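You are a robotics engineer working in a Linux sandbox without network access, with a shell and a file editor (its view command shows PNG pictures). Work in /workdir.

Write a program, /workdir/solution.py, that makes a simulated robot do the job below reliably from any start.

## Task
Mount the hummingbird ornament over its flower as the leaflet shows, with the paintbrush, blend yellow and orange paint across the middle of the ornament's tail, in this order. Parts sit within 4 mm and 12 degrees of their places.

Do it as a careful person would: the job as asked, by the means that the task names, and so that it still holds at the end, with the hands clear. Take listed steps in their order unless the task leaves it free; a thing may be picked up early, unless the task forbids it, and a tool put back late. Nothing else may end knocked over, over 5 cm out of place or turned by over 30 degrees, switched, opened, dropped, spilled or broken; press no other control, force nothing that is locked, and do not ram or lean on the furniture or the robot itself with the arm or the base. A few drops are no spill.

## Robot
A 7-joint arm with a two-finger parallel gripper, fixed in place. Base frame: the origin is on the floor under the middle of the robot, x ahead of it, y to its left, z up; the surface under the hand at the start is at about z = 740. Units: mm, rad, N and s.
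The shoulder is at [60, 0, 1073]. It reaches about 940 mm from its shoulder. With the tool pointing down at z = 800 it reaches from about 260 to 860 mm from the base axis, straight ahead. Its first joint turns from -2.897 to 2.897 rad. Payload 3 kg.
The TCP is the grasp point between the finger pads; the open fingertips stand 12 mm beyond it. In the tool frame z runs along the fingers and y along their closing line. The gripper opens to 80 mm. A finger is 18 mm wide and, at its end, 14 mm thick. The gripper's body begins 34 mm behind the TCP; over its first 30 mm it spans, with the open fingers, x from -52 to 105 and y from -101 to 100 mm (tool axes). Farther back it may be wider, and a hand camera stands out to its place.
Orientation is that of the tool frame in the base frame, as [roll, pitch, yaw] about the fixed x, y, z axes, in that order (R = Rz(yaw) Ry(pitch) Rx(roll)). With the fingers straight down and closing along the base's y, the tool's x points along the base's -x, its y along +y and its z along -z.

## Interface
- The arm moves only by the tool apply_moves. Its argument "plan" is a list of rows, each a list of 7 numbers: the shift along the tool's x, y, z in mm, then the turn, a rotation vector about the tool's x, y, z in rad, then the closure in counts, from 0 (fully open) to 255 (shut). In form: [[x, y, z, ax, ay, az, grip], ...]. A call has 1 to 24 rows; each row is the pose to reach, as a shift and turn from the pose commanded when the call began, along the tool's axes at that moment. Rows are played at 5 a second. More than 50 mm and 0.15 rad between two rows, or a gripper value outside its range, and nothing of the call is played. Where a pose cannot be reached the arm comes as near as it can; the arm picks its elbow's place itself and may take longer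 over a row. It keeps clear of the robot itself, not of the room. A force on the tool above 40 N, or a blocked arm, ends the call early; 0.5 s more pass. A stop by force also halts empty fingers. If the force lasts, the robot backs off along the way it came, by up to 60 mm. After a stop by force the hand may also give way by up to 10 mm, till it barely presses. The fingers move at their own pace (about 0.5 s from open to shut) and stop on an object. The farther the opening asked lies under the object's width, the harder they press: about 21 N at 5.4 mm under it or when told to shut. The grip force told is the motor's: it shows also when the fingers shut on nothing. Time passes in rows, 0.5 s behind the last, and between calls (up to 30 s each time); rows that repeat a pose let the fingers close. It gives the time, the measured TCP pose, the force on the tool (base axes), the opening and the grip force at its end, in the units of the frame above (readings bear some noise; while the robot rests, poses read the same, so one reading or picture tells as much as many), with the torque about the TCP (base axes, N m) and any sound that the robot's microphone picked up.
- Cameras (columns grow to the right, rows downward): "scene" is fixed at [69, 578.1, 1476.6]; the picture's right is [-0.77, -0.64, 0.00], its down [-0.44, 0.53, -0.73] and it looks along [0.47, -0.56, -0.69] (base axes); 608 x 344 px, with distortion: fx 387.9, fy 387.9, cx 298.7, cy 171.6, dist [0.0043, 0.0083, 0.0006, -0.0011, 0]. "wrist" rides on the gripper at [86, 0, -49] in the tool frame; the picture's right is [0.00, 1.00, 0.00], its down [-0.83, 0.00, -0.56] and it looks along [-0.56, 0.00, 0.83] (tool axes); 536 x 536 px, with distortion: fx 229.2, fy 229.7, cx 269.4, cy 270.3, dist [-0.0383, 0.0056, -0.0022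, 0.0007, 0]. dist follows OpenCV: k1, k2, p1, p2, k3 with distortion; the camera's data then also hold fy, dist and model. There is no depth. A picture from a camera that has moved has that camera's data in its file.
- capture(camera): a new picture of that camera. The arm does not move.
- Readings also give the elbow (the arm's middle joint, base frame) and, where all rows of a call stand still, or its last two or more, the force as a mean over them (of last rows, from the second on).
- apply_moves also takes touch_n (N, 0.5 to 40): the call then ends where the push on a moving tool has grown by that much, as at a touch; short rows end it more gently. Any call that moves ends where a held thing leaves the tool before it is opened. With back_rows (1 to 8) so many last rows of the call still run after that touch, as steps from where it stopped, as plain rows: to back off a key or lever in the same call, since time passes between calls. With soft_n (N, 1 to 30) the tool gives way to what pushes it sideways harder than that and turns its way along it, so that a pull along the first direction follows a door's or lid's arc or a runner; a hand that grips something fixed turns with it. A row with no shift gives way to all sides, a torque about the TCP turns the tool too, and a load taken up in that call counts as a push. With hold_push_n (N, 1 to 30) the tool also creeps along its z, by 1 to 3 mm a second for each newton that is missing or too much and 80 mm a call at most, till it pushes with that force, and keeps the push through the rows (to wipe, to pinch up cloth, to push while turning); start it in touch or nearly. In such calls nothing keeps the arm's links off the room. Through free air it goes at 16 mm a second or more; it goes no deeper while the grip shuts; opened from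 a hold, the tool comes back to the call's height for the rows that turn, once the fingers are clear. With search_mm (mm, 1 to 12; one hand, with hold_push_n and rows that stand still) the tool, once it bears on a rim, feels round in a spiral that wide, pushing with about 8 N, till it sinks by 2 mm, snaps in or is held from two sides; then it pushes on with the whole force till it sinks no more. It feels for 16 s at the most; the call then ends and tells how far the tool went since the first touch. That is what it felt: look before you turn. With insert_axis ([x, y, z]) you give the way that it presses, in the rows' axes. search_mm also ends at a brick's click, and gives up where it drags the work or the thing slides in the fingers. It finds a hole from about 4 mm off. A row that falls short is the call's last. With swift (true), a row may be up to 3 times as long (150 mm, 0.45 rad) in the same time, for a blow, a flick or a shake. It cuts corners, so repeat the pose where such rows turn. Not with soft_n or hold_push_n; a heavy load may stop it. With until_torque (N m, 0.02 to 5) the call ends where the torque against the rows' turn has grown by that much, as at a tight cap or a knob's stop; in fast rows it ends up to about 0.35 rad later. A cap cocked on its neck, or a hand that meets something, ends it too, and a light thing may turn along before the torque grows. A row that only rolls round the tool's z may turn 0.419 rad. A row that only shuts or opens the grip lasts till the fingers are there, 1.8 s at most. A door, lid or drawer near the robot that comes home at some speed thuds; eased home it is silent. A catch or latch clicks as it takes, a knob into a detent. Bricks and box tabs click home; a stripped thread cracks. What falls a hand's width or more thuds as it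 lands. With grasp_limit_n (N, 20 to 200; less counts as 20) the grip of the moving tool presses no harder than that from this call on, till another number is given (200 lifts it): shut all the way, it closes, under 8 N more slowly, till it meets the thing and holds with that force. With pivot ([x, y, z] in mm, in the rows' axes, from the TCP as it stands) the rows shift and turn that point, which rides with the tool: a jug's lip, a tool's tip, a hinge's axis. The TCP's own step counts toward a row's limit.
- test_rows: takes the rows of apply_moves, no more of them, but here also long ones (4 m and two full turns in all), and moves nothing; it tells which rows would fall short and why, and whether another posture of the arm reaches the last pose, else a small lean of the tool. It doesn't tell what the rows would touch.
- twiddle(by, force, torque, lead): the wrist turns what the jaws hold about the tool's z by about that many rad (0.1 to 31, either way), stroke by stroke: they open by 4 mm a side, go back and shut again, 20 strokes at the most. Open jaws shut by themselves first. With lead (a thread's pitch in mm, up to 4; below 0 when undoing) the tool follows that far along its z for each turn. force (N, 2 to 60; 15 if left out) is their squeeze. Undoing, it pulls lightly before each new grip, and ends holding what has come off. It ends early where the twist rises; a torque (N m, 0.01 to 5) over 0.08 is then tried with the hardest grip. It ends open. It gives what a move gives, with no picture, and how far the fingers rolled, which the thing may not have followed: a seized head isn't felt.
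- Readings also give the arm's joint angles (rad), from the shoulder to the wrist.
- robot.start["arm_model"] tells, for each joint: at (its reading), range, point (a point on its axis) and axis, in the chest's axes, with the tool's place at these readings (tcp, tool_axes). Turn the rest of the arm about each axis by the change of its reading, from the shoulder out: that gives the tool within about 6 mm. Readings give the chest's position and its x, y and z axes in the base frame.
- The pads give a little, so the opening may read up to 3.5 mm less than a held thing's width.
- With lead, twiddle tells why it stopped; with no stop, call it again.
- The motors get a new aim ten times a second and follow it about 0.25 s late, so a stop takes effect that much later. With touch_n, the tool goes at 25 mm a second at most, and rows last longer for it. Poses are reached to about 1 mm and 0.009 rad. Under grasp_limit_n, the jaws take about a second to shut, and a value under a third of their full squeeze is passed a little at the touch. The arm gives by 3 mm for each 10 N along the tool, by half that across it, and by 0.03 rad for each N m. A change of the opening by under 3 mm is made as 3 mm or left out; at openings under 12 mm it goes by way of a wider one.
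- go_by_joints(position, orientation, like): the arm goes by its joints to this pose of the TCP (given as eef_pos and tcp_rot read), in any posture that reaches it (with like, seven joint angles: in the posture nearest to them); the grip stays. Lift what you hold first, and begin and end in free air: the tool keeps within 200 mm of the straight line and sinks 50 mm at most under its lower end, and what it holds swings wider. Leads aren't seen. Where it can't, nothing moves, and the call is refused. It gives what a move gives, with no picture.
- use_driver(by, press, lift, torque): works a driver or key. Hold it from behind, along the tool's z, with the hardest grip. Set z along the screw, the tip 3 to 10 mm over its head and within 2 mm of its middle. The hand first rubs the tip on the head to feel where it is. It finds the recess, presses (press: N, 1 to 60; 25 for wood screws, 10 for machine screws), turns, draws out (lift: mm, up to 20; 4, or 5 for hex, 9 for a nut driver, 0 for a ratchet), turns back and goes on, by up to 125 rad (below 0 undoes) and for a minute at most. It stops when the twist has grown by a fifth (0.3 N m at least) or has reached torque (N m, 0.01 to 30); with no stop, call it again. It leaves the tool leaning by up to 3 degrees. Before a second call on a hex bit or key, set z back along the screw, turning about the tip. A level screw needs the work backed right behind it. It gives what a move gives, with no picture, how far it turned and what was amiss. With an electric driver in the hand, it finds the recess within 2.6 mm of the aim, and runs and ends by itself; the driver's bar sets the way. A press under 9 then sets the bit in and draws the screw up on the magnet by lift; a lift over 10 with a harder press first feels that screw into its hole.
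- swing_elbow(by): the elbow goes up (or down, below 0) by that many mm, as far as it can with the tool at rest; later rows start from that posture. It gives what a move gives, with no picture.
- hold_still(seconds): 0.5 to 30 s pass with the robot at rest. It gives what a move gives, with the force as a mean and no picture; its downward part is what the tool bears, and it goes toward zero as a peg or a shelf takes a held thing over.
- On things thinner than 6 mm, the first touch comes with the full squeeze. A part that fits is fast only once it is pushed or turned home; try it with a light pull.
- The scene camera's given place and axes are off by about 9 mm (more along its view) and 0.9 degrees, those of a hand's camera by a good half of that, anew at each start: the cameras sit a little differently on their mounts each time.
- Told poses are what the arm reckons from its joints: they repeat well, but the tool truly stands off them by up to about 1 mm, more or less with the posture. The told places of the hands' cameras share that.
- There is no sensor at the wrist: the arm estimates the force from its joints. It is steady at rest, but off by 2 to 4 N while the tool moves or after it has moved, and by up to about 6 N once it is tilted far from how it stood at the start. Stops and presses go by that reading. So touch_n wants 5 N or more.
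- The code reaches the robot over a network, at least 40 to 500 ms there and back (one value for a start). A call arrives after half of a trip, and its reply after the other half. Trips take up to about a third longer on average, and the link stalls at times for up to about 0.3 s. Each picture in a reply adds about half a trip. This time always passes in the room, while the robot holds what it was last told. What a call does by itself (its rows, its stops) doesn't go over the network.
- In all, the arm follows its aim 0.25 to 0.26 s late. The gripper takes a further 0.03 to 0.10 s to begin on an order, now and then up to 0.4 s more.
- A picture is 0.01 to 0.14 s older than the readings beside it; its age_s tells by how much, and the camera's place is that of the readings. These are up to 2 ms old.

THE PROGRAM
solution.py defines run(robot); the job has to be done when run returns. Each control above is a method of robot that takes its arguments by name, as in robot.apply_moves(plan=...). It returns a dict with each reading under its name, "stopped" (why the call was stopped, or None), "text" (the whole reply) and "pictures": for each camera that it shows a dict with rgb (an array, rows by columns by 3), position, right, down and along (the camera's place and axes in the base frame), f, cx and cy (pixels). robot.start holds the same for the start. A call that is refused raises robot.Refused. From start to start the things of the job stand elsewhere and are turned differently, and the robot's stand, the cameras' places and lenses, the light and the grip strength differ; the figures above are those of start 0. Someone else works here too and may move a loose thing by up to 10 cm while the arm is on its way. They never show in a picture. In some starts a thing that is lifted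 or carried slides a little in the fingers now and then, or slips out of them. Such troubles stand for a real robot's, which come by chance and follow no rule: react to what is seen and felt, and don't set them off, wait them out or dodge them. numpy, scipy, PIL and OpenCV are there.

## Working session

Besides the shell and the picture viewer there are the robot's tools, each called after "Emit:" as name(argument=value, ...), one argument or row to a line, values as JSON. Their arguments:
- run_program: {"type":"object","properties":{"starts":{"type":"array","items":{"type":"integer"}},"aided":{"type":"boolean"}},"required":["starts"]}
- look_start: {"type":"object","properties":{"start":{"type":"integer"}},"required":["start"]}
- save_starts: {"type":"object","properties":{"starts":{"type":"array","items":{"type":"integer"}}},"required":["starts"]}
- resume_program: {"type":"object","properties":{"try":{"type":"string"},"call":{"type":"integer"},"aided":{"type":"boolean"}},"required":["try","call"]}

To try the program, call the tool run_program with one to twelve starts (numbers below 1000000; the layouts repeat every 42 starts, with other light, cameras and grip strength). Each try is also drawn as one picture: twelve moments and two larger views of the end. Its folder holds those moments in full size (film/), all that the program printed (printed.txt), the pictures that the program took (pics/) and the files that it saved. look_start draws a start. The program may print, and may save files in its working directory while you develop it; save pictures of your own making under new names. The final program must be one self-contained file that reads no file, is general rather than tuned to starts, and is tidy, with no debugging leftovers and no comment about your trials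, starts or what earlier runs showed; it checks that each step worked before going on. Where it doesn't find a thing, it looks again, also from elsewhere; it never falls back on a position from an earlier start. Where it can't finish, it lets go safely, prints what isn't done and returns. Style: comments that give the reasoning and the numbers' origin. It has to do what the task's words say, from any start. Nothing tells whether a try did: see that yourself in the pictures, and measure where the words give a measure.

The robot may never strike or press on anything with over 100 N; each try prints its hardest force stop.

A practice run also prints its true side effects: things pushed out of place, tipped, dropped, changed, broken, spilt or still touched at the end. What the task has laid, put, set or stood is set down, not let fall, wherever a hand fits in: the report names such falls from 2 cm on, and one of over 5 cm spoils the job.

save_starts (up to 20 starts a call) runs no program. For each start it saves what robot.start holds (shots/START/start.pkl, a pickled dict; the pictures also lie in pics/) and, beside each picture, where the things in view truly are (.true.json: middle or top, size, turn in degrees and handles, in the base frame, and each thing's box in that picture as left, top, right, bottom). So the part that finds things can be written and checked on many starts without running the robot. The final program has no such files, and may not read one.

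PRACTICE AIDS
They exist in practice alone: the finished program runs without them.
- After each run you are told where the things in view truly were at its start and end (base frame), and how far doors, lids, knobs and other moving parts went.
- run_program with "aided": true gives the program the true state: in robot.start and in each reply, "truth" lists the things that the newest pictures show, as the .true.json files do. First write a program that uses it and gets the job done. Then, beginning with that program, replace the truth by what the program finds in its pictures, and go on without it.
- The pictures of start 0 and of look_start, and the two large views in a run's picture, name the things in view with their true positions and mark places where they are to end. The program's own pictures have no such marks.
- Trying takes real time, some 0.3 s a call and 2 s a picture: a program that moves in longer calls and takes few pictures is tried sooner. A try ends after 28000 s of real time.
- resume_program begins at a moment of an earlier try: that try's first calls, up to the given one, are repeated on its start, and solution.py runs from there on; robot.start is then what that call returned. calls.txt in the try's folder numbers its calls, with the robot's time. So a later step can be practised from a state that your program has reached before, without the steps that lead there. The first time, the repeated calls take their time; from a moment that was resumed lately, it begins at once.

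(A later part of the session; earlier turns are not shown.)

```bash
cd /workdir && cat src/75_job.py
```

```text
# ---------------------------------------------------------------------------------------------
# Looking for things
# ---------------------------------------------------------------------------------------------

class Finder:
    def __init__(self, robot):
        self.arm = Arm(robot)
        self.scene = Scene(robot.start["pictures"]["scene"]["position"])
        self.held = self.grasp = self.grip = None       # grip: the held thing's pose in the tool frame
        self.lost_at = {}

    def room(self):
        points, gap = self.scene.cloud(), self.arm.gap
        load = (SHAPES[self.held], self.grip) if self.held else None
        return lambda T: clearance(T, gap, points, load)

    def go(self, T):
        self.arm.go(T, self.room())

    def load(self, view):
        return [(SHAPES[self.held], view.tool @ self.grip)] if self.held else []

    def look(self):
        view = self.arm.look()
        if view.mount.calibrated:
            self.scene.watch(view, self.load(view))
        return view

    def look_aside(self, view):
        """Blanks the held thing out of a view that is to be searched for others."""
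        for shape, T in self.load(view):
            view.unhidden()[cv2.dilate(view.silhouette(shape.pieces, T), np.ones((9, 9), np.uint8)) > 0] = 0
        return view

    def look_at(self, target, distance=170, tilt=10, side=0):
        """A picture from as near to the given distance and angles (degrees) as the arm gets."""
        outward, options = heading(target - SHOULDER), []
        for a, t, extra in itertools.product(range(-180, 180, 15), range(0, 80, 10), (0, 40, 90, 160)):
            T = self.arm.aimed_at(target, distance + extra, outward + a * DEG, t * DEG)
            options.append((abs(wrap((a - side) * DEG)) + abs(t - tilt) / 40 + extra / 80 + strain(T), T))
        room = self.room()
        for cost, T in sorted(options, key=lambda option: option[0]):
            if cost < 10 and room(T) > 22 and find_route(self.arm.pose, T, room):
                self.go(T)
                return self.look_aside(self.look())
        raise Setback("no place to look from")

    def overview(self):
        """Pictures of the whole table, taken from high above all things."""
        azimuth = heading(self.arm.pose[:3, 3] - SHOULDER)
        first = apply(shift(SHOULDER[0], 0, TABLE) @ turn(azimuth * Z), 470 * X)
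        self.go(self.arm.aimed_at(first, 480, azimuth, 10 * DEG))
        views, visited = [self.look_aside(self.arm.look())], [first]
        while True:
            targets = [target for target in survey_targets(Evidence(views))
                       if np.linalg.norm(visited - target[0], axis=1).min() > 60]
            if not targets:
                return views
            place, azimuth, tilt = min(targets, key=lambda t: np.linalg.norm(t[0] - visited[-1]))
            visited.append(place)
            T = self.arm.aimed_at(place, 420, azimuth, tilt)
            if self.room()(T) > 30:
                self.go(T)
                views.append(self.look_aside(self.arm.look()))

    def get_bearings(self):
        """Charts the table, calibrates the hand camera on the plinth, and charts it again."""
        scene, views = self.scene, self.overview()
        scene.chart(views)
        for name in ("leaflet", "plinth"):
            if name not in scene.poses:
                raise Setback(f"the {name} is not to be seen")
        scene.add_wall()
        close = [self.look_at(scene.middle("plinth") + 10 * Z, *angles) for angles in [
            (220, 20, -60), (150, 10, -90), (150, 45, 0), (150, 10, 90), (160, 40, 60)]]
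        T = scene.poses["plinth"]
        wide = [view for view in views
                if sample(view.unhidden(), view.project(apply(T, PLINTH.corners))).min() > 0.9]
        # From far to near, since the camera's error shifts the nearest pictures most.
        T, _ = calibrate(wide + close[:1], PLINTH, T)
        T, support = calibrate(wide + close, PLINTH, T)
        if support < 0.7:
            self.arm.mount.error = np.eye(4)
            raise Setback("the hand camera could not be calibrated")
        self.arm.mount.calibrated = True
        leaflet = scene.poses["leaflet"]
        scene.chart(views + close)
        scene.poses.setdefault("leaflet", leaflet)
        scene.note("plinth", T)

    def find(self, name):
        """Gets a thing's pose from close pictures: at its last place, then all over the table."""
        scene, shape = self.scene, SHAPES[name]
        near = scene.middle(name) if name in scene.poses else self.lost_at.pop(name, None)
        for _ in range(3):
            views = []
            for tilt, side in [] if near is None else [(15, 0), (40, 60), (40, -60)]:
                views.append(self.look_at(near, 175, tilt, side))
                T, quality = self.refit(name, views)
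                # A leaf on its back looks much like one the right way up, so both are tried.
                if quality < 0.8 or shape is LEAF:
                    T, quality = max((T, quality), scene.seek(name, views, near, 200), key=lambda e: e[1])
                if quality > GOOD:
                    near = apply(T, shape.middle)
                    # Height and tilt have to be triangulated.
                    if len(views) == 3 or (quality > 0.8 and (len(views) == 2 or name in ALWAYS_FLAT)):
                        scene.note(name, T)
                        return self.orient_post(views) if shape is POST else None
            T, quality = scene.seek(name, self.overview())
            near = apply(T, shape.middle) if quality > GOOD - 0.15 else None
        raise Setback(f"the {name} is not to be found")

    def orient_post(self, views):
        """The post's outline is the same both ways round. So one of its ends is looked at: the
        socket in its top is darker than the wood round it by a factor of 1.8 or more."""
        T = self.scene.poses["post"]
        ends = sorted([T, T @ end_over_end(POST_LENGTH)], key=lambda E: E[:3, 2] @ (unit(T[:3, 3] - SHOULDER) - Z))
        for k in range(5):
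            for view, (E, other) in itertools.product(views, (ends, ends[::-1])):
                inside = apply(E, grid([-1, 0, 1], [-1, 0, 1], POST_LENGTH))
                around = apply(E, border(4.8, 4.8, POST_LENGTH))
                if (unit(view.camera[:3, 3] - inside[4]) @ E[:3, 2] > 0.55
                        and in_sight(view, inside, self.scene.known("post")).all()):
                    light = [np.median(sample(chroma(view)[2].copy(), view.project(p))) for p in (inside, around)]
                    self.scene.poses["post"] = E if light[1] - light[0] > math.log(1.35) else other
                    return
            E = ends[k % 2]
            side = wrap(heading(-E[:3, 2]) - heading(E[:3, 3] - SHOULDER)) / DEG
            tilt = min(angle_between(E[:3, 2], Z) / DEG, 55 + 5 * k)
            views = [self.look_at(apply(E, POST_LENGTH * Z), 150, tilt, side)]
        raise Setback("the ends of the post cannot be seen")

    @staticmethod
    def stands(name, T):
        return name in ALWAYS_FLAT or (name not in ("bird", "brush") and upright(T) and T[2, 3] < TABLE + 7)

    def refit(self, name, views):
        """Refines a known pose; one view cannot tell height and tilt, so it leaves them."""
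        T = self.scene.poses.get(name)
        if T is None:
            return None, 0.0
        freedom = FLAT if len(views) == 1 or self.stands(name, T) else FREE
        return settle(Evidence(views, self.scene.known(name)), SHAPES[name], T, freedom, views)


# ---------------------------------------------------------------------------------------------
# Taking and putting down. A use is a function that gives the cost of a grasp for the step that
# follows the taking; inf where that grasp will not do.
# ---------------------------------------------------------------------------------------------

class Handler(Finder):
    def fetch(self, name, use):
        """Takes a thing in a way that suits the use. Where it lies so that no such grasp is to be
        had, it is first put down nearer, or nearer to upright."""
        for _ in range(5):
            self.find(name)
            options = self.grasp_options(name)
            best, choice = 10, None
            for cost, grasp in options:
                if cost < best and (total := cost + use(grasp)) < best:
                    best, choice = total, grasp
            if choice is not None:
                return self.take(name, choice)
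            if options:
                self.move(name, options, use)
            else:
                self.make_room(name)
        raise Setback(f"the {name} cannot be held as it has to be")

    def grasp_options(self, name, *ignored):
        """The grasps that can be had of a thing as it lies, (cost, grasp), the cheapest first."""
        T, shape, points = self.scene.poses[name], SHAPES[name], self.scene.cloud(name, *ignored)
        options = [(grasp.cost + pose_cost(T @ entry(grasp), grasp, points), grasp)
                   for grasp in grasps_of(shape) + skew_grasps_of(shape)]
        return sorted((option for option in options if option[0] < math.inf), key=lambda option: option[0])

    def move(self, name, options, use):
        grasp, T = self.plan_resting(name, options, use)
        self.take(name, grasp)
        self.put_down(T)

    def make_room(self, name):
        """Moves away another of the loose parts, if that is what keeps the hand from a thing."""
        for other in SEATS:
            if other in self.scene.poses and other not in self.scene.mounted + [name] and self.grasp_options(name, other):
                self.find(other)
                return self.move(other, self.grasp_options(other), lambda grasp: 0.0)
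        raise Setback(f"the hand cannot get at the {name}")

    def free_places(self, name, count=3):
        """Clear places on the table where the arm is nimble, the nearest to the plinth first."""
        scene = self.scene
        places = grid(range(-700, 701, 25), range(-700, 701, 25), TABLE)
        radius = np.linalg.norm((places - SHOULDER)[:, :2], axis=1)
        keep = (np.abs(radius - 520) < 140) & scene.on_table(places, 110) & (np.abs(np.arctan2(
            places[:, 1], places[:, 0])) < 110 * DEG)
        places, radius = places[keep], radius[keep]
        room = KDTree(scene.cloud(name)[:, :2]).query(places[:, :2])[0] - SHAPES[name].radius
        costs = (np.linalg.norm(places - scene.poses["plinth"][:3, 3], axis=1) / 5 + np.abs(radius - 520) / 3
                 - np.minimum(room, 110) + 1000 * (room < 20))
        chosen = []
        for _ in range(count):
            chosen.append(places[costs.argmin()])
            costs[np.linalg.norm(places - chosen[-1], axis=1) < 100] = math.inf
        return chosen

    def plan_resting(self, name, options, use):
        """Picks one of the options (cost, grasp), and a pose on the table to put the thing in.
        Best is one from which it can be taken for the use; else it should end nearer upright."""
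        shape, points, places = SHAPES[name], self.scene.cloud(name), self.free_places(name)
        useful = ([grasp for grasp in grasps_of(shape) if grasp.cost < 1 and use(grasp) < 10]
                  or [grasp for grasp in grasps_of(shape) if grasp.cost >= 1 and use(grasp) < 10])
        plans = []
        for stance in stances_of(shape):
            holds = list(itertools.islice((option for option in options
                                           if fits_over_table(stance.pose @ option[1].tool, option[1])), 12))
            if holds:
                onward = [grasp for grasp in useful if fits_over_table(stance.rest @ grasp.tool, grasp)]
                cost = 0.3 * stance.fall + (0 if onward else 16 - 10 * stance.rest[2, 2])
                foreseen = onward[::1 + len(onward) // 12] if stance.fall < 0.1 else []
                plans.append((cost, stance.pose, holds, foreseen))
        best, choice = math.inf, None
        for least, start, holds, onward in sorted(plans, key=lambda plan: plan[0]):
            for place, yaw in itertools.product(places, YAWS[::3]):
                if least + holds[0][0] + 0.8 >= best:
                    break
                T = shift(*place[:2]) @ yaw @ start
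                cost, grasp = min(((least + cost + pose_cost(T @ grasp.tool, grasp, points), grasp)
                                   for cost, grasp in holds), key=lambda option: option[0])
                if onward and cost < best:
                    cost += min([5] + [pose_cost(T @ other.tool, other, points) for other in onward])
                if cost < best:
                    best, choice = cost, (grasp, T)
        if choice is None:
            raise Setback(f"no way to move the {name}")
        return choice

    def take(self, name, grasp):
        arm, scene = self.arm, self.scene
        planned = scene.poses[name]
        arm.set_gap(grasp.opening)
        self.go(planned @ entry(grasp) @ shift(z=-APPROACH))
        view = self.look()
        T, quality = self.refit(name, [view])
        distance, angle = difference(T, planned)
        if quality < GOOD - 0.1 or distance > 8 or angle > 12 * DEG:
            raise Setback(f"the {name} is not where it was")
        scene.note(name, T)
        goal = scene.poses[name] @ entry(grasp)
        way = line(view.tool, goal @ shift(z=-30), 8) + line(goal @ shift(z=-30), goal, 3)
        arm.play(way, view.tool, touch_n=8)
        if difference(arm.pose, goal)[0] > 3:
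            arm.slide(arm.pose @ shift(z=-30))
            raise Setback(f"the fingers met something on their way to the {name}")
        # Closing centres the part between the pads and lines it up with them; the rest of the
        # arm's error stays in the grip.
        error = inverse(goal) @ arm.look().tool
        arm.set_gap(0, grasp_limit_n=GRIP_FORCE)
        self.grip = inverse(grasp.tool @ shift(error[0, 3], 0, error[2, 3]) @ turn(rotvec(error)[1] * Y))
        self.held, self.grasp = name, grasp
        del scene.poses[name]
        if not max(grasp.width - 5, EMPTY) < arm.gap < grasp.width + 3.5:
            self.let_go()
            raise Setback(f"the fingers did not close on the {name}")
        self.lift(20)

    def lift(self, guided):
        """Straight up: slowly over the length that a seat may guide it, then till it is clear."""
        start, room = self.arm.pose, self.room()
        top = next((h for h in range(int(guided) + 20, 100, 10) if room(shift(z=h) @ start) > 10), guided + 20)
        slow_end = shift(z=guided) @ start
        if not self.arm.play(line(start, slow_end, 3) + line(slow_end, shift(z=top) @ start, 8)):
            raise Setback(f"the {self.held} did not come up")

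    def check_grip(self, view, height=None):
        """Sees how the held thing sits in the fingers now."""
        if self.arm.gap < EMPTY:
            raise Setback(f"the {self.held} has slipped out")
        kind = HeldBrush if self.held == "brush" else HeldPart
        grip, quality = kind(view, SHAPES[self.held], self.grip, self.scene.known()).fit(height)
        if quality < 0.45:
            raise Regrip(f"the {self.held} is not as it should be in the fingers")
        self.grip = grip

    def put_down(self, T):
        """Lowers the held thing into a pose till it touches, and lets go."""
        arm = self.arm
        self.go(shift(z=30) @ T @ inverse(self.grip))
        view = self.look()
        try:
            self.check_grip(view)
        except Regrip:
            pass        # however it sits, the touch ends the way down
        goal = T @ inverse(self.grip)
        if height_of(HAND_BOXES, goal) < 2:
            goal = shift(z=-30) @ view.tool
        # The way ends 3 mm low, or where the fingertips would meet the table.
        low = shift(z=-min(3.0, height_of(finger_boxes(self.grasp.opening), goal) - 0.5)) @ goal
        over = shift(z=12) @ low
        arm.play(line(view.tool, over, 4) + line(over, low, 1), view.tool, touch_n=5.5)
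        self.let_go()

    def lay_aside(self, use):
        name = self.held
        self.put_down(self.plan_resting(name, [(0.0, self.present_grasp())], use)[1])

    def present_grasp(self):
        return self.grasp._replace(tool=inverse(self.grip))

    def let_go(self):
        """Opens the fingers and draws the hand back along them."""
        arm = self.arm
        self.scene.note(self.held, arm.pose @ self.grip)
        self.held = None
        arm.set_gap(self.grasp.opening)
        start = arm.pose
        arm.play(line(start, start @ shift(z=-20), 4) + line(start @ shift(z=-20), start @ shift(z=-APPROACH), 9),
                 touch_n=12)

    def take_stock(self):
        """After a setback: if the fingers are empty, the thing lies somewhere below them."""
        self.arm.wait()
        if self.held and self.arm.gap < EMPTY:
            self.lost_at[self.held] = np.r_[(self.arm.pose @ self.grip)[:2, 3], TABLE]
            self.held = None
        if self.room()(self.arm.pose) < 10:
            self.arm.slide(shift(z=25) @ self.arm.pose, 4, touch_n=10)
```

```bash
cd /workdir && cat src/80_mount.py src/45_stances.py
```

```text
# ---------------------------------------------------------------------------------------------
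# Mounting the parts
# ---------------------------------------------------------------------------------------------

HOVER = 12.0        # from this high the camera sees under the part to the mouth of its seat
# The seats have 1 mm of play, so tries 0.8 mm apart leave no gap. The tries reach farther along
# the camera's view, where a picture tells least.
TRIES = sorted(grid(np.arange(-3, 4) * 0.8, np.arange(-2, 3) * 0.8, 0), key=lambda p: math.hypot(p[0], 1.4 * p[1]))


class Assembler(Handler):
    def seat_pose(self, name, height=0.0):
        """Where a part belongs, or so much farther up its holder. The holder's measured pose
        gives the place, the plinth the turn."""
        seat = SEATS[name]
        T = self.scene.poses[seat.holder] @ shift(z=height) @ seat.place
        return T if seat.holder == "plinth" else pose(T[:3, 3], (self.seat_pose(seat.holder) @ seat.place)[:3, :3])

    def tool_at(self, name, way, height):
        return self.seat_pose(name, height) @ way @ inverse(self.grip)

    def height_over_seat(self, name, way):
        return (self.arm.pose @ self.grip @ inverse(way))[2, 3] - self.seat_pose(name)[2, 3]

    def ways_in(self, name, grasp, points, margin=2.0):
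        """How a part can be mounted with a grasp, the cheapest first: (cost, turn, height of the
        release). The palm may meet the stem before a leaf is down; the leaf then slides the rest."""
        ways, seat = [], SEATS[name]
        for way in seat.turns:
            T = self.seat_pose(name) @ way @ grasp.tool
            if T[2, 2] > 0.1 or clearance(shift(z=seat.travel + HOVER + 10) @ T, grasp.width, points) < margin + 2:
                ways.append((math.inf, way, 0))
                continue
            # From less than 25 degrees above it, the camera misjudges how far off the mouth is.
            eye = apply(shift(z=HOVER) @ T, self.arm.mount.told[:3, 3]) - self.seat_pose(name)[:3, 3]
            blind = 5 * max(0.0, math.sin(25 * DEG) - unit(eye)[2])
            ways.append(min(((pose_cost(shift(z=early) @ T, grasp, points, margin) + blind + 0.05 * early, way, early)
                             for early in ((0, 3, 6, 9, 12) if SHAPES[name] is LEAF else (0,))),
                            key=lambda option: option[0]))
        if name == "flower":
            # Its eight petals do not tell how its square socket lies, so two turns are needed.
            pairs = [[a, b] for a, b in zip(ways, ways[1:] + ways[:1])]
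            return sorted(min(pairs, key=lambda pair: pair[0][0] + pair[1][0]), key=lambda option: -option[0])
        return [min(ways, key=lambda option: option[0])]

    def mounting_use(self, name):
        points, costs = self.scene.cloud(name), {}

        def use(grasp):
            key = grasp.tool.tobytes()
            if key not in costs:
                costs[key] = self.ways_in(name, grasp, points)[0][0] if grasp.cost < MOVING_ONLY else math.inf
            return costs[key]

        return use

    def sight(self, name, views, T, spread, starts):
        """Fits a thing near a pose; returns its pose and the share of its outline that is seen.

        Parallel edges are easily taken for each other, so the fit is begun from several sides:
        from the pose itself, and from each of the starts (changes of it) both ways."""
        hiding = self.scene.known(name) + self.load(views[-1])
        fits = [fit(views, SHAPES[name], T, spread, T, hiding, (4, 3, 2, 2), start)
                for start in [np.zeros(6), *starts, *np.negative(starts)]]
        return max([(fits[0][0], fits[0][1] + 0.04)] + fits[1:], key=lambda option: option[1])

    def sight_plinth(self, view):
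        """The fit leaves room for the arm's own error in height and tilt, which a low view would
        otherwise take for a shift; that part of it is then dropped."""
        before = self.scene.poses["plinth"]
        T, support = self.sight("plinth", [view], before, (2, 2, 0.5, 0.003, 0.003, 0.03), 4 * np.eye(6)[:2])
        if support > 0.6:
            change = inverse(before) @ T
            self.scene.note("plinth", before @ shift(*change[:2, 3]) @ turn(rotvec(change)[2] * Z))
        return support > 0.6

    def sight_holder(self, name, view):
        """Updates plinth and holder from the picture that also shows the held part, so that the
        camera's remaining error is the same for both. False if the holder's top is not seen."""
        scene, holder = self.scene, SEATS[name].holder
        if not self.sight_plinth(view):
            self.find("plinth")
            raise Setback("the plinth was not where it had been")
        if holder == "plinth":
            return True
        whole = in_sight(view, apply(scene.poses[holder], SHAPES[holder].marks[-1]), self.load(view)).all()
        if whole:
            # Post and stem have 1 mm of play in holes 16 mm deep, so they may lean by 3.5 degrees.
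            T, support = self.sight(holder, [view], self.seat_pose(holder), (0.5, 0.5, 0, 0.03, 0.03, 0.05),
                                    0.04 * np.eye(6)[3:5])
        else:
            T, support = self.sight(holder, [view], scene.poses[holder], (0.3, 0.3, 0, 0.008, 0.008, 0.02), [])
        if support > 0.6:
            scene.poses[holder] = T
        return whole and support > 0.6

    def approach(self, name, way):
        """Stops high up and to one side, where the held part cannot hide its holder."""
        high, room = self.tool_at(name, way, SEATS[name].travel + 45), self.room()
        aside = unit(np.cross(Z, apply(high, self.arm.mount.told[:3, 3]) - high[:3, 3]))
        self.go(max((pose(side * aside) @ high for side in (35, -35)), key=lambda T: min(room(T), 30) - strain(T)))
        view = self.look()
        self.check_grip(view)
        if not self.sight_holder(name, view):
            self.confirm(SEATS[name].holder)
        self.go(self.tool_at(name, way, SEATS[name].travel + HOVER + 5))

    def align(self, name, way):
        """Brings the held part over the mouth of its seat; returns the tool's pose."""
        for _ in range(5):
            view = self.look()
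            self.check_grip(view)
            self.sight_holder(name, view)
            goal = self.tool_at(name, way, SEATS[name].travel + HOVER)
            distance, angle = difference(view.tool @ self.grip, goal @ self.grip)
            if distance < 1.2 and angle < 1.5 * DEG:
                return view.tool
            if min(map(self.room(), line(view.tool, goal, 8))) < 2:
                raise Regrip(f"the {name} has turned too far in the fingers")
            self.arm.slide(goal, 4, view.tool)
        raise Setback(f"the {name} could not be lined up")

    def try_mouth(self, name, way, offset, origin):
        """Lowers the part through the mouth of its seat. If it meets the rim, it comes back up
        and the height of that touch is returned."""
        arm, travel = self.arm, SEATS[name].travel
        over, inside = (pose(offset) @ self.tool_at(name, way, travel + h) for h in (3, -8))
        # At 0.8 mm a row, the arm's lag adds only some 3 N to a touch.
        arm.play(line(origin, over, 2.5, 0.06) + line(over, inside, 0.8), origin, touch_n=6)
        if arm.gap < EMPTY:
            raise Setback(f"the {name} has slipped out")
        height = self.height_over_seat(name, way) - travel
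        if height < -6.5:       # more than a picture misjudges the height by
            return None
        arm.slide(shift(z=3 - min(height, 0)) @ arm.pose, 1.5)
        return height

    def enter(self, name, ways):
        """Finds the seat's mouth by eye, and where that misses, by feel; returns the way that fits."""
        arm, travel = self.arm, SEATS[name].travel
        self.approach(name, ways[0][1])
        for offsets in (TRIES[:1], TRIES[:5], TRIES[5:13]):
            for _, way, early in ways:
                origin = self.align(name, way)
                for offset in offsets:
                    sight = turn(heading(apply(origin, arm.mount.told[:3, 3]) - origin[:3, 3]) * Z)
                    touch = self.try_mouth(name, way, apply(sight, offset), origin)
                    if touch is None:
                        return way, early
                    view = arm.look()
                    origin = view.tool
                    # The touch tells how far from the camera the part is, which no picture does.
                    felt = (arm.pose @ self.grip)[2, 3] - touch if abs(touch) < 4.5 else None
                    self.check_grip(view, felt if len(offsets) == 1 else None)
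                arm.slide(shift(z=HOVER - 3) @ arm.pose, 4)
        raise Regrip(f"the {name} does not find its seat")

    def push_home(self, name, way, early):
        """Down along the holder, which now guides the part: till it bears, or to the release height."""
        for force in (7, 12):
            left = self.height_over_seat(name, way)
            if left > early + 2.5:
                down = self.seat_pose(name, early or -4)[:3, 3] - self.seat_pose(name, left)[:3, 3]
                self.arm.slide(pose(down) @ self.arm.pose, 1.5, touch_n=force)
        engaged = SEATS[name].travel - self.height_over_seat(name, way)
        if engaged < min(9.0, 0.65 * SEATS[name].travel):
            self.lift(engaged + 5)      # let go here, it might topple
            raise Setback(f"the {name} does not go down into its seat")

    def before_camera(self, name):
        """Whether the camera has a part's seat near and well within its view."""
        local = apply(inverse(self.arm.pose @ self.arm.mount.told) @ self.seat_pose(name), SHAPES[name].middle)
        return bool(np.linalg.norm(local) < 240 and angle_between(local, Z) < 38 * DEG)

    def confirm(self, name):
        """Looks whether a part sits in its seat. If not, it and what rests on it count as loose."""
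        scene, views, T, support = self.scene, [], None, 0.0
        for side in [None] * self.before_camera(name) + [70, -70, 0, 120]:
            view = (self.look() if side is None else
                    self.look_at(apply(self.seat_pose(name), SHAPES[name].middle), 150, 50, side))
            if not self.sight_plinth(view):
                if side is not None:
                    self.find("plinth")     # someone may have moved it
                    views = []
                continue
            views.append(view)
            T, support = self.sight(name, views, self.seat_pose(name), (1, 1, 3, 0.05, 0.05, 0.1), 2 * np.eye(6)[:3])
            distance, angle = difference(T, self.seat_pose(name))
            # The task's 4 mm and 12 degrees, less what one picture, or several, may be off.
            if support > 0.6 and distance < 2.5 + 0.3 * len(views) and angle < (8 + 0.7 * len(views)) * DEG:
                scene.poses[name] = self.seat_pose(name)
                scene.mounted += [name] * (name not in scene.mounted)
                return
        scene.poses[name] = T if support > 0.6 else self.seat_pose(name)
        scene.mounted = [part for part in scene.mounted if name not in (part, SEATS[part].holder)]
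        raise Setback(f"the {name} does not sit in its place")

    def confirm_all(self):
        """Post and stem are mostly hidden by now; what they carry tells how they stand."""
        for name in ("bird", "flower", "upper leaf", "lower leaf"):
            self.confirm(name)

    def take_off(self, name):
        options = self.grasp_options(name)
        self.scene.mounted.remove(name)
        self.move(name, options, self.mounting_use(name))

    def mount(self, name):
        if self.held not in (None, name):
            self.lay_aside(self.mounting_use(self.held))
        if name in self.lost_at and np.linalg.norm((self.lost_at[name] - self.seat_pose(name)[:3, 3])[:2]) < 5:
            del self.lost_at[name]      # lost right over its seat, it may have dropped in
            return self.confirm(name)
        order = list(SEATS)
        if self.held is None:
            # If it has come off again, the later parts are in the hand's way.
            for later in order[:order.index(name):-1]:
                if later in self.scene.mounted:
                    self.take_off(later)
            self.fetch(name, self.mounting_use(name))
        try:
            ways = self.ways_in(name, self.present_grasp(), self.scene.cloud(), 0.3)
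            if ways[0][0] == math.inf:
                raise Regrip(f"the {name} cannot be mounted as it is held")
            way, early = self.enter(name, ways)
        except Regrip:
            self.lay_aside(self.mounting_use(name))
            raise
        self.push_home(name, way, early)
        self.let_go()
        self.confirm(name)


# ---------------------------------------------------------------------------------------------
# How a part comes to rest when it is let go on the table. A direction is the one of its own
# that points down; it rolls to whichever neighbouring direction has its centre of mass lower.
# ---------------------------------------------------------------------------------------------

ALL_TURNS = np.array([pose(rotation=R) for R in Rotation.random(3000, random_state=0).as_matrix()])
Stance = collections.namedtuple("Stance", "pose fall rest")     # rest: the pose that it rolls to


def standing_on(shape, down):
    """The pose over the table's origin with this direction down and the lowest point on the top."""
    T = inverse(frame((0, 0, 0), -np.asarray(down), Y if abs(down[1]) < 0.9 else X))
    T[:3, 3] = -T[:3, :3] @ shape.middle * (1, 1, 0) + (TABLE + (np.vstack(shape.solids) @ down).max()) * Z
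    return T


@functools.cache
def stances_of(shape):
    """Ways to put a thing down from which its centre of mass sinks by less than 15 mm. A leaf on
    its back only comes right by tipping over its point, which takes 35 mm."""
    if shape is BRUSH:
        return [Stance(shift(z=TABLE + 5 + fall) @ turn(roll * DEG * X), fall, shift(z=TABLE + 5))
                for fall in (0, 3, 7) for roll in (0, -12, 12)]
    corners, volumes = np.vstack(shape.solids), [ConvexHull(piece).volume for piece in shape.solids]
    centre = np.average([piece.mean(0) for piece in shape.solids], 0, volumes)
    coarse = thinned(ALL_TURNS[:, 2, :3], 0.25)
    downs = np.vstack([coarse, ALL_TURNS[:, 2, :3], ConvexHull(corners).equations[:, :3]])
    heights = ((corners - centre) @ downs.T).max(0)
    # Steps of 25 degrees also roll it out of stances that a nudge would upset.
    lower = np.where(downs @ downs.T > math.cos(25 * DEG), heights, math.inf).argmin(1)
    rests = lower
    for _ in range(12):
        rests = lower[rests]
    falls = heights - heights[rests]
    return [Stance(standing_on(shape, downs[k]), falls[k], standing_on(shape, downs[rests[k]]))
            for k in np.union1d(rests, range(len(coarse))) if falls[k] < (35 if shape is LEAF else 15)]


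@functools.cache
def rests_of(shape):
    """The poses that a thing may lie in, less those that its symmetry makes look alike."""
    rests = {4.0: shift(z=TABLE)} if shape in (POST, STEM) else {}     # these may also land on end
    for stance in stances_of(shape):
        up = np.round(4 * stance.rest[2, :3])
        rests.setdefault(tuple(up) if shape is LEAF else up[2], stance.rest)
    return list(rests.values())
```

```bash
cd /workdir && sed -n 1,75p src/50_colour.py && grep -n "BRUSH\|DISH\|PAINTS\|REST" src/40_shapes.py && ls runs | tail -12 && cat dev/v3.py && cat dev/q3.py
```

```text
# ---------------------------------------------------------------------------------------------
# Colours. A colour is (log red/green, log blue/green) less the same for the blue table top in
# that picture, which takes out exposure and colour cast. The class limits were read off
# pictures of the things.
# ---------------------------------------------------------------------------------------------

def chroma(view):
    """Per pixel: redness, blueness and log brightness, each relative to the table's."""
    if "chroma" not in view.maps:
        red, green, blue = np.moveaxis(np.log(np.maximum(view.image, 0) + 6), 2, 0)
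        colour = np.dstack([red - green, blue - green, green])
        if view.mount.table_colour is None:
            # The first picture looks straight at the table, which fills most of its middle.
            view.mount.table_colour = np.median(colour[100:320, 130:400], axis=(0, 1))
        reference = view.mount.table_colour
        table = (np.linalg.norm((colour - reference)[..., :2], axis=2) < 0.08) & (view.unhidden() > 0)
        if table.sum() > 5000:
            reference = np.median(colour[table], axis=0)
        view.maps["chroma"] = (colour - reference).astype(np.float32)
    return np.moveaxis(view.maps["chroma"], 2, 0)


def above(value, limit, softness=0.06):
    return np.clip((value - limit) / (2 * softness) + 0.5, 0, 1)


def near(a, b, centre, radius):
    return above(radius, np.hypot(a - centre[0], b - centre[1]), 0.3 * radius)


COLOURS = {
    "table": lambda a, b, v: near(a, 0.7 * b, (-0.01, 0), 0.09),
    "slate": lambda a, b, v: near(a, b, (0.14, -0.06), 0.07),
    "dish": lambda a, b, v: near(a, b, (0.16, -0.17), 0.085),
    "paper": lambda a, b, v: near(a, b, (0.21, -0.16), 0.08) * above(v, -0.3, 0.3),
    "pine": lambda a, b, v: near(a, b, (0.36, -0.44), 0.13),
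    "oak": lambda a, b, v: near(a, b, (0.54, -0.55), 0.13),
    "green": lambda a, b, v: above(-b, 0.42, 0.15) * above(0.05, a),
    "red": lambda a, b, v: above(a, 0.65, 0.2) * above(b, -0.55, 0.1),
    "blue": lambda a, b, v: above(b, 0.18, 0.08) * above(0.05, a),
    "yellow": lambda a, b, v: above(-b, 0.9, 0.15) * above(a, 0.2) * above(0.62, a),
    "orange": lambda a, b, v: above(-b, 0.7, 0.1) * above(a, 0.66),
    "warm": lambda a, b, v: above(a, 0.27) * above(-b, 0.27),
    "dark": lambda a, b, v: above(-v, 0.7, 0.25) * above(a, 0.12),
    "shade": lambda a, b, v: above(-v, 0.6, 0.15),
    "black": lambda a, b, v: above(-v, 0.9, 0.3),
    "thing": lambda a, b, v: above(np.hypot(a, 0.8 * b), 0.15, 0.06),
}


def colour_map(view, name):
    """How well each pixel fits a colour class, from 0 to 1."""
    if name not in view.maps:
        view.maps[name] = COLOURS[name](*chroma(view)).astype(np.float32)
    return view.maps[name]


class Evidence:
    """What some views show of the colour classes, less what known things account for."""

    def __init__(self, views, known=()):
        self.views, self.known, self.maps = views, known, {}

    def of(self, view, name):
        if (view, name) not in self.maps:
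            taken = np.zeros(view.rgb.shape[:2], np.uint8)
            for shape, T in self.known:
                if shape is DISH and name in PAINTS:
                    taken |= view.silhouette([rings((3, 13)) + (*PAINTS[name], 0)], T)
                # Leaflet and bird show every colour.
                elif name in ("thing", shape.colour) or (name != "table" and shape in (LEAFLET, BIRD)):
                    taken |= view.silhouette(shape.pieces, T)
            taken = cv2.dilate(taken, np.ones((5, 5), np.uint8))
158:PAINTS = {"yellow": (-36, -17), "orange": (-30, 27), "blue": (7, 39), "green": (30, 7)}
159:DISH = Shape(
162:    + [(name, square(*place, 3, 3, 3), 0.15) for name, place in PAINTS.items()], spacing=8)
164:DISH.cloud = np.vstack([rings((0, 60.5), (5, 58), (9, 60), (9, 62.5), sides=90),
166:REST = Shape(
173:BRUSH_TIP = np.array([89.5, 0.0, 0.0])
174:BRUSH = Shape(
176:     rings((52, 4.2), (BRUSH_TIP[0], 4.2), sides=8)[:, [2, 0, 1]]],
177:    [grid(x, np.linspace(-2.5, 2.5, 5), z) for x, z in [(40.2, 4.2), (75.9, 2.5), (BRUSH_TIP[0], 0)]],     # ferrule and tip
016_start0
017_start0
018_start0
019_start30
020_start0
021_start0
022_start3
022_start30
023_start10
023_start17
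023_start30
023_start6
exec(open('/workdir/dev/ld.py').read())
# v3 run idx,idx,... [radius scale cols]: logged pictures with the overlay of what the program believed just after each
def load2(run):
    L=pickle.load(open('runs/'+run+'/log.pkl','rb')); V=[]
    for k,l in enumerate(L):
        n=L[min(k+1,len(L)-1)]; m=Mount(L[-1]['told']); m.error=L[-1]['error']; m.calibrated=True; m.table_colour=V[0].mount.table_colour if V else L[-1].get('colour')
        v=View(l['pic'],m,l['last']['finger_gap']); v.tag=l['tag']; v.truth=l.get('truth'); v.last=l['last']; v.l=l; v.n=n
        if not V: chroma(v)
        V.append(v)
    return V
if __name__=='__main__':
    V=load2(sys.argv[1]); ims=[]; r=int(sys.argv[3]) if len(sys.argv)>3 else 200; s=float(sys.argv[4]) if len(sys.argv)>4 else 1.2
    for k in sys.argv[2].split(','):
        raw=k.endswith('r'); k=int(k.rstrip('r')); v=V[k]
        n=v.n if v.n['held']==v.l['held'] else v.l
        items=[(SHAPES[a],T) for a,T in n['poses'].items() if a!='leaflet' and apply(inverse(v.camera),T[:3,3])[2]>30]
        if n['held']: items=[(SHAPES[n['held']],v.tool@n['grip'])]+items
        ims.append(draw(v,[] if raw else items,c=(268,int(sys.argv[6]) if len(sys.argv)>6 else 300),r=r,s=s,txt=f'{k} {v.tag}'))
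    mont(ims,'dev/a.png',int(sys.argv[5]) if len(sys.argv)>5 else 3,1)
__name__='x'
exec(open('/workdir/dev/v3.py').read())
ims=[]
for run in sys.argv[1].split(','):
    V=load2(run); ks=[int(m) for m in re.findall(r'tints p(\d+)',open(f'runs/{run}/printed.txt').read())]+[int(m) for m in re.findall(r'TAILPIC (\d+)',open(f'runs/{run}/printed.txt').read())]
    for k in ks[:int(sys.argv[2])]+ks[-1:]:
        v=V[k]; T=v.l['poses']['bird']; face=T@TAIL_FACE
        st,en=np.swapaxes(STROKES['yellow']*(0.9,0.88),0,1); P=apply(face,np.linspace(st,en,8)@[X,Y])
        r,g,b=np.moveaxis(sample(v.image,v.project(P)),-1,0); hue=(g-b)/np.maximum(r-b,10)
        a,bb,_=[sample(np.float32(c),v.project(P)) for c in chroma(v)]
        print(run[-4:],k,'hue',(100*np.percentile(hue,50,0)).round().astype(int).tolist(),'Y',(-20*np.median(bb,0)).round().astype(int).tolist(),'O',(140*np.median(a,0)).round().astype(int).tolist())
        Q=grid(np.arange(-42,-12,0.19),np.arange(-14,16,0.19),0); Q[:,2]=36.3-(Q[:,0]+25)*math.tan(18*DEG)
        im=sample(v.rgb,v.project(apply(T,Q)),cv2.INTER_CUBIC).reshape(158,158,3).copy()
        for p in apply(TAIL_FACE,np.linspace(st,en,8)[[0,-1]].reshape(-1,2)@[X,Y]): cv2.circle(im,(int((p[1]+14)/0.19),int((p[0]+42)/0.19)),1,(0,0,255),-1)
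        cv2.putText(im,f'{run[-2:]}:{k}',(2,12),0,0.45,(255,0,0)); ims.append(im)
while len(ims)%8: ims.append(0*ims[0])
cv2.imwrite('dev/a.png',np.vstack([np.hstack(ims[i:i+8]) for i in range(0,len(ims),8)])[...,::-1])
```

```bash
cd /workdir && sed -n 158,178p src/40_shapes.py; awk '/^PAINT/{f=1} f' runs/023_start30/printed.txt | cut -c1-190 | head -120
```

```text
PAINTS = {"yellow": (-36, -17), "orange": (-30, 27), "blue": (7, 39), "green": (30, 7)}
DISH = Shape(
    [rings((0, 60.5), (9, 62.5))], [],
    [("dish", rings((3, 10), (7, 57), sides=16), 1.0), ("dish", rings((5, 70)), -0.6)]
    + [(name, square(*place, 3, 3, 3), 0.15) for name, place in PAINTS.items()], spacing=8)
# The fingers may reach into it: a rim, and a floor with paint on it.
DISH.cloud = np.vstack([rings((0, 60.5), (5, 58), (9, 60), (9, 62.5), sides=90),
                        rings(*[(4, r) for r in range(6, 58, 7)], sides=48)])
REST = Shape(
    [box(45, 20, 0, 20)], [],
    [("pine", np.vstack([border(40, 16, 6), grid([-41, 41], [-15, 15], 18)]), 1.0),
     ("pine", border(55, 30, 6), -0.6)], spacing=8)

# The brush lies along x with its bristles at +x. These are flat, so that their width in a
# picture depends on the brush's roll and is no guide to their distance.
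BRUSH_TIP = np.array([89.5, 0.0, 0.0])
BRUSH = Shape(
    [rings((-89.2, 2.2), (-60, 3.4), (-30, 4.2), (10, 5.0), (40, 4.5), (52, 4.2), sides=16)[:, [2, 0, 1]],
     rings((52, 4.2), (BRUSH_TIP[0], 4.2), sides=8)[:, [2, 0, 1]]],
    [grid(x, np.linspace(-2.5, 2.5, 5), z) for x, z in [(40.2, 4.2), (75.9, 2.5), (BRUSH_TIP[0], 0)]],     # ferrule and tip
    [("blue", grid(np.linspace(-86, 39, 20), [-1.5, 1.5], 0), 1.0),
PAINT yellow # 245
    sight bird p92 0.86 [0.12, -0.03, -0.69] [0.5, -0.8, -0.7] truth d[2.8, -1.6, 0.1] yaw-6.0 tilt0 z[816.0, 882.0]
    sight flower p93 0.75 [-0.8, -1.2, 1.0] [2.0, -0.0, 2.2] truth d[0.5, 0.7, 1.1] yaw-5.0 tilt4 z[798.0, 832.0]
    sight upper leaf p94 0.92 [0.07, 0.84, -2.11] [0.2, 0.7, -0.6] truth d[1.5, 3.0, -1.1] yaw-95.0 tilt8 z[767.0, 788.0]
    sight lower leaf p95 0.99 [0.3, -0.11, -0.42] [0.9, 0.1, -0.3] truth d[0.4, 1.2, -0.2] yaw-4.0 tilt0 z[760.0, 773.0]
    sight bird p97 0.77 [-0.35, -0.84, -0.02] [-0.1, -0.5, -0.6] truth d[2.0, -0.7, 0.7] yaw-6.0 tilt0 z[816.0, 882.0]
found dish p98 [581.0, -54.0, 744.0] tilt 0 truth d[1.8, 0.5, -0.5] yaw-24.0 tilt0 z[740.0, 749.0]
found brush p100 [662.0, 19.0, 748.0] tilt 4 truth d[1.1, 0.7, 0.1] yaw17.0 tilt5 z[736.0, 760.0]
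  take brush #262 at [-14.0, -2.1, 9.8] z [0.0, 0.21, -0.98] y [0.0, 0.98, 0.21]
    #268 1 {'grasp_limit_n': 25.0} -> z759.6 gap8.1 F[-0.3, 0.2, 1.0] 
  PUT DOWN brush #269 [400.0, 375.0, 748.0] [0.0, 0.0, 30.0]
    grip p103 q0.88 [-0.1, 0.1] -1.0 truth d[0.8, 0.8, 0.1] yaw30.0 tilt5 z[772.0, 784.0] 
found brush p105 [401.0, 375.0, 745.0] tilt 2 truth d[1.5, 0.6, -0.2] yaw30.0 tilt2 z[737.0, 752.0]
  take brush #279 at [-2.0, 0.0, 9.0] z [0.0, 0.0, -1.0] y [0.0, -1.0, 0.0]
    #286 1 {'grasp_limit_n': 25.0} -> z753.8 gap8.4 F[0.3, -0.1, 1.6] 
  hover #289 brush dir in face [0.85, 0.01, -0.53] strain 0.0
    grip p108 q0.93 [-0.0, -0.3] -0.1 truth d[1.5, 0.2, 0.6] yaw-30.0 tilt32 z[755.0, 858.0] 
    grip p109 q0.92 [-0.4, 0.2] 2.3 truth d[1.2, -0.2, 0.7] yaw-30.0 tilt30 z[757.0, 855.0] 
  hover #295 brush dir in face [0.86, -0.05, -0.51] strain 0.0
    grip p110 q0.90 [-0.0, -0.1] -0.2 truth d[1.0, -0.0, 0.9] yaw-9.0 tilt48 z[864.0, 1004.0] 
    tints p110 [1.0, 1.0, 1.2, 1.1, 1.1, 1.1, 1.1] coats [0.0, 0.0, 0.0, 0.0, 0.0, 0.0, 0.0]
DEV DROP brush #303 from [527.0, 164.0, 918.0]
Could not paint the tail yellow: the brush met something.
PAINT yellow # 307
    sight bird p111 0.86 [0.19, 0.08, -0.22] [-0.1, -1.4, -0.6] truth d[1.4, -0.6, 0.6] yaw-5.0 tilt0 z[816.0, 883.0]
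    sight flower p112 0.91 [0.23, -1.09, -0.39] [4.1, 2.0, -0.1] truth d[1.7, 0.7, -0.3] yaw-5.0 tilt4 z[798.0, 832.0]
    sight upper leaf p113 0.83 [0.05, 0.53, -2.09] [-0.6, 1.6, -0.5] truth d[1.6, 2.3, -1.4] yaw-95.0 tilt8 z[767.0, 788.0]
    sight lower leaf p114 1.04 [-0.18, -0.22, -0.43] [0.4, -0.8, -0.5] truth d[-0.0, 0.6, 0.1] yaw-4.0 tilt0 z[760.0, 773.0]
    sight bird p116 0.77 [-0.34, -0.31, 0.08] [-0.3, -0.4, -0.5] truth d[1.2, -0.8, 0.8] yaw-5.0 tilt0 z[816.0, 883.0]
found dish p117 [580.0, -53.0, 744.0] tilt 0 truth d[2.1, 0.6, -0.5] yaw-25.0 tilt0 z[740.0, 749.0]
found brush p119 [504.0, 174.0, 755.0] tilt 7 truth d[2.0, 0.4, 0.5] yaw3.0 tilt8 z[737.0, 771.0]
  take brush #324 at [10.0, 0.6, 2.9] z [0.0, -0.21, -0.98] y [0.0, -0.98, 0.21]
    #330 1 {'grasp_limit_n': 25.0} -> z758.9 gap8.6 F[1.1, -0.7, 1.1] 
  hover #332 brush dir in face [0.85, -0.01, -0.53] strain 0.0
    grip p122 q0.85 [0.3, -0.3] 0.7 truth d[0.8, -0.1, 0.7] yaw-30.0 tilt33 z[755.0, 857.0] 
    grip p123 q0.81 [-0.1, -0.1] 2.3 truth d[1.5, -0.3, 0.5] yaw-30.0 tilt30 z[757.0, 854.0] 
  hover #338 brush dir in face [0.92, 0.08, -0.38] strain 0.0
    grip p124 q0.86 [-0.2, -0.2] -0.5 truth d[1.3, 0.1, 1.1] yaw0.0 tilt40 z[865.0, 988.0] 
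    tints p124 [5.7, 4.6, 2.4, 5.2, 1.3, 2.3, 1.1] coats [0.0, 0.0, 0.0, 0.0, 0.0, 0.0, 0.0]
    grip p125 q0.81 [-0.3, -0.2] 1.0 truth d[1.0, -0.1, 1.7] yaw1.0 tilt38 z[868.0, 985.0] 
    tints p125 [5.5, 4.5, 3.2, 5.0, 3.9, 3.1, 2.5] coats [0.0, 0.0, 0.0, 0.0, 0.0, 0.0, 0.0]
  hover #351 brush dir in face [0.85, -0.01, -0.53] strain 0.0
    grip p126 q0.73 [0.3, 0.1] 1.5 truth d[2.0, -0.1, 0.6] yaw-29.0 tilt31 z[755.0, 856.0] 
    grip p127 q0.79 [-1.4, 0.2] 0.6 truth d[1.0, 0.3, 1.2] yaw-30.0 tilt31 z[756.0, 856.0] 
  hover #357 brush dir in face [0.1, -0.84, -0.53] strain 0.1
    grip p128 q0.58 [0.1, -0.1] 0.2 truth d[0.9, -0.4, 1.3] yaw-100.0 tilt31 z[865.0, 966.0] 
    tints p128 [5.2, 6.2, 4.2, 6.3, 4.2, 4.4, 3.2] coats [0.1, -0.1, 0.6, -0.6, 2.1, 0.7, 0.4]
    grip p129 q0.58 [-0.0, 0.8] 3.0 truth d[1.7, -0.4, 0.1] yaw-100.0 tilt29 z[867.0, 962.0] 
    tints p129 [5.7, 5.7, 4.6, 6.3, 3.6, 5.3, 3.6] coats [0.1, -0.1, 0.6, -0.6, 2.1, 0.7, 0.4]
  hover #372 brush dir in face [0.85, -0.01, -0.53] strain 0.0
    grip p130 q0.86 [-0.1, -0.5] -0.5 truth d[1.4, 0.3, 1.3] yaw-30.0 tilt32 z[755.0, 858.0] 
    grip p131 q0.81 [-0.4, -0.3] 1.2 truth d[1.7, 0.5, 1.2] yaw-30.0 tilt30 z[757.0, 855.0] 
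  hover #378 brush dir in face [0.01, -0.74, -0.67] strain 0.1
    grip p132 q0.47 [-2.3, 1.1] 4.6 truth d[1.8, -0.7, 0.9] yaw-109.0 tilt34 z[870.0, 979.0] 
    tints p132 [2.3, 2.6, 2.4, 2.7, 2.3, 3.0, 1.8] coats [0.4, -0.9, 1.1, -0.5, 2.0, 0.8, 1.7]
    grip p133 q0.48 [-0.2, 0.0] 3.6 truth d[1.0, 0.2, 1.1] yaw-109.0 tilt36 z[867.0, 981.0] 
    tints p133 [1.9, 2.3, 2.0, 2.2, 1.8, 2.3, 1.4] coats [0.4, -0.9, 1.1, -0.5, 2.0, 0.8, 1.7]
    sight bird p134 0.97 [-0.29, 0.04, -0.11] [0.3, -1.1, -0.5] truth d[1.7, -0.9, 0.7] yaw-5.0 tilt0 z[816.0, 882.0]
    sight flower p135 0.92 [0.23, -1.22, -0.63] [3.9, 1.7, 0.0] truth d[1.4, 1.4, -0.5] yaw-5.0 tilt4 z[798.0, 832.0]
    sight upper leaf p136 0.86 [0.44, -0.09, -0.13] [-1.8, 1.6, -0.6] truth d[0.8, 1.8, 0.6] yaw-95.0 tilt8 z[767.0, 788.0]
    sight lower leaf p137 0.95 [0.06, -0.3, -0.55] [0.4, -0.7, -0.2] truth d[0.1, 0.4, -0.0] yaw-4.0 tilt0 z[760.0, 773.0]
    sight bird p139 0.76 [-0.86, 0.37, 0.37] [-0.0, -0.4, -0.6] truth d[1.6, -0.5, 1.1] yaw-5.0 tilt0 z[816.0, 882.0]
Could not paint the tail yellow: the yellow paint does not cover the tail.
PAINT yellow # 398
Could not paint the tail yellow: the brush cannot get there.
PAINT yellow # 399
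Could not paint the tail yellow: the brush cannot get there.
PAINT yellow # 400
Could not paint the tail yellow: the brush cannot get there.
    #402 24 {'touch_n': 6} -> z873.0 gap8.9 F[0.2, 0.9, 2.4] stopped in row 16: the force on the tool changed by as much as was ask
TAILPIC 140
Not done: paint the tail yellow; paint the tail orange; put the brush back; check the ornament
pictures 142 real 1453 robot 936.6
```

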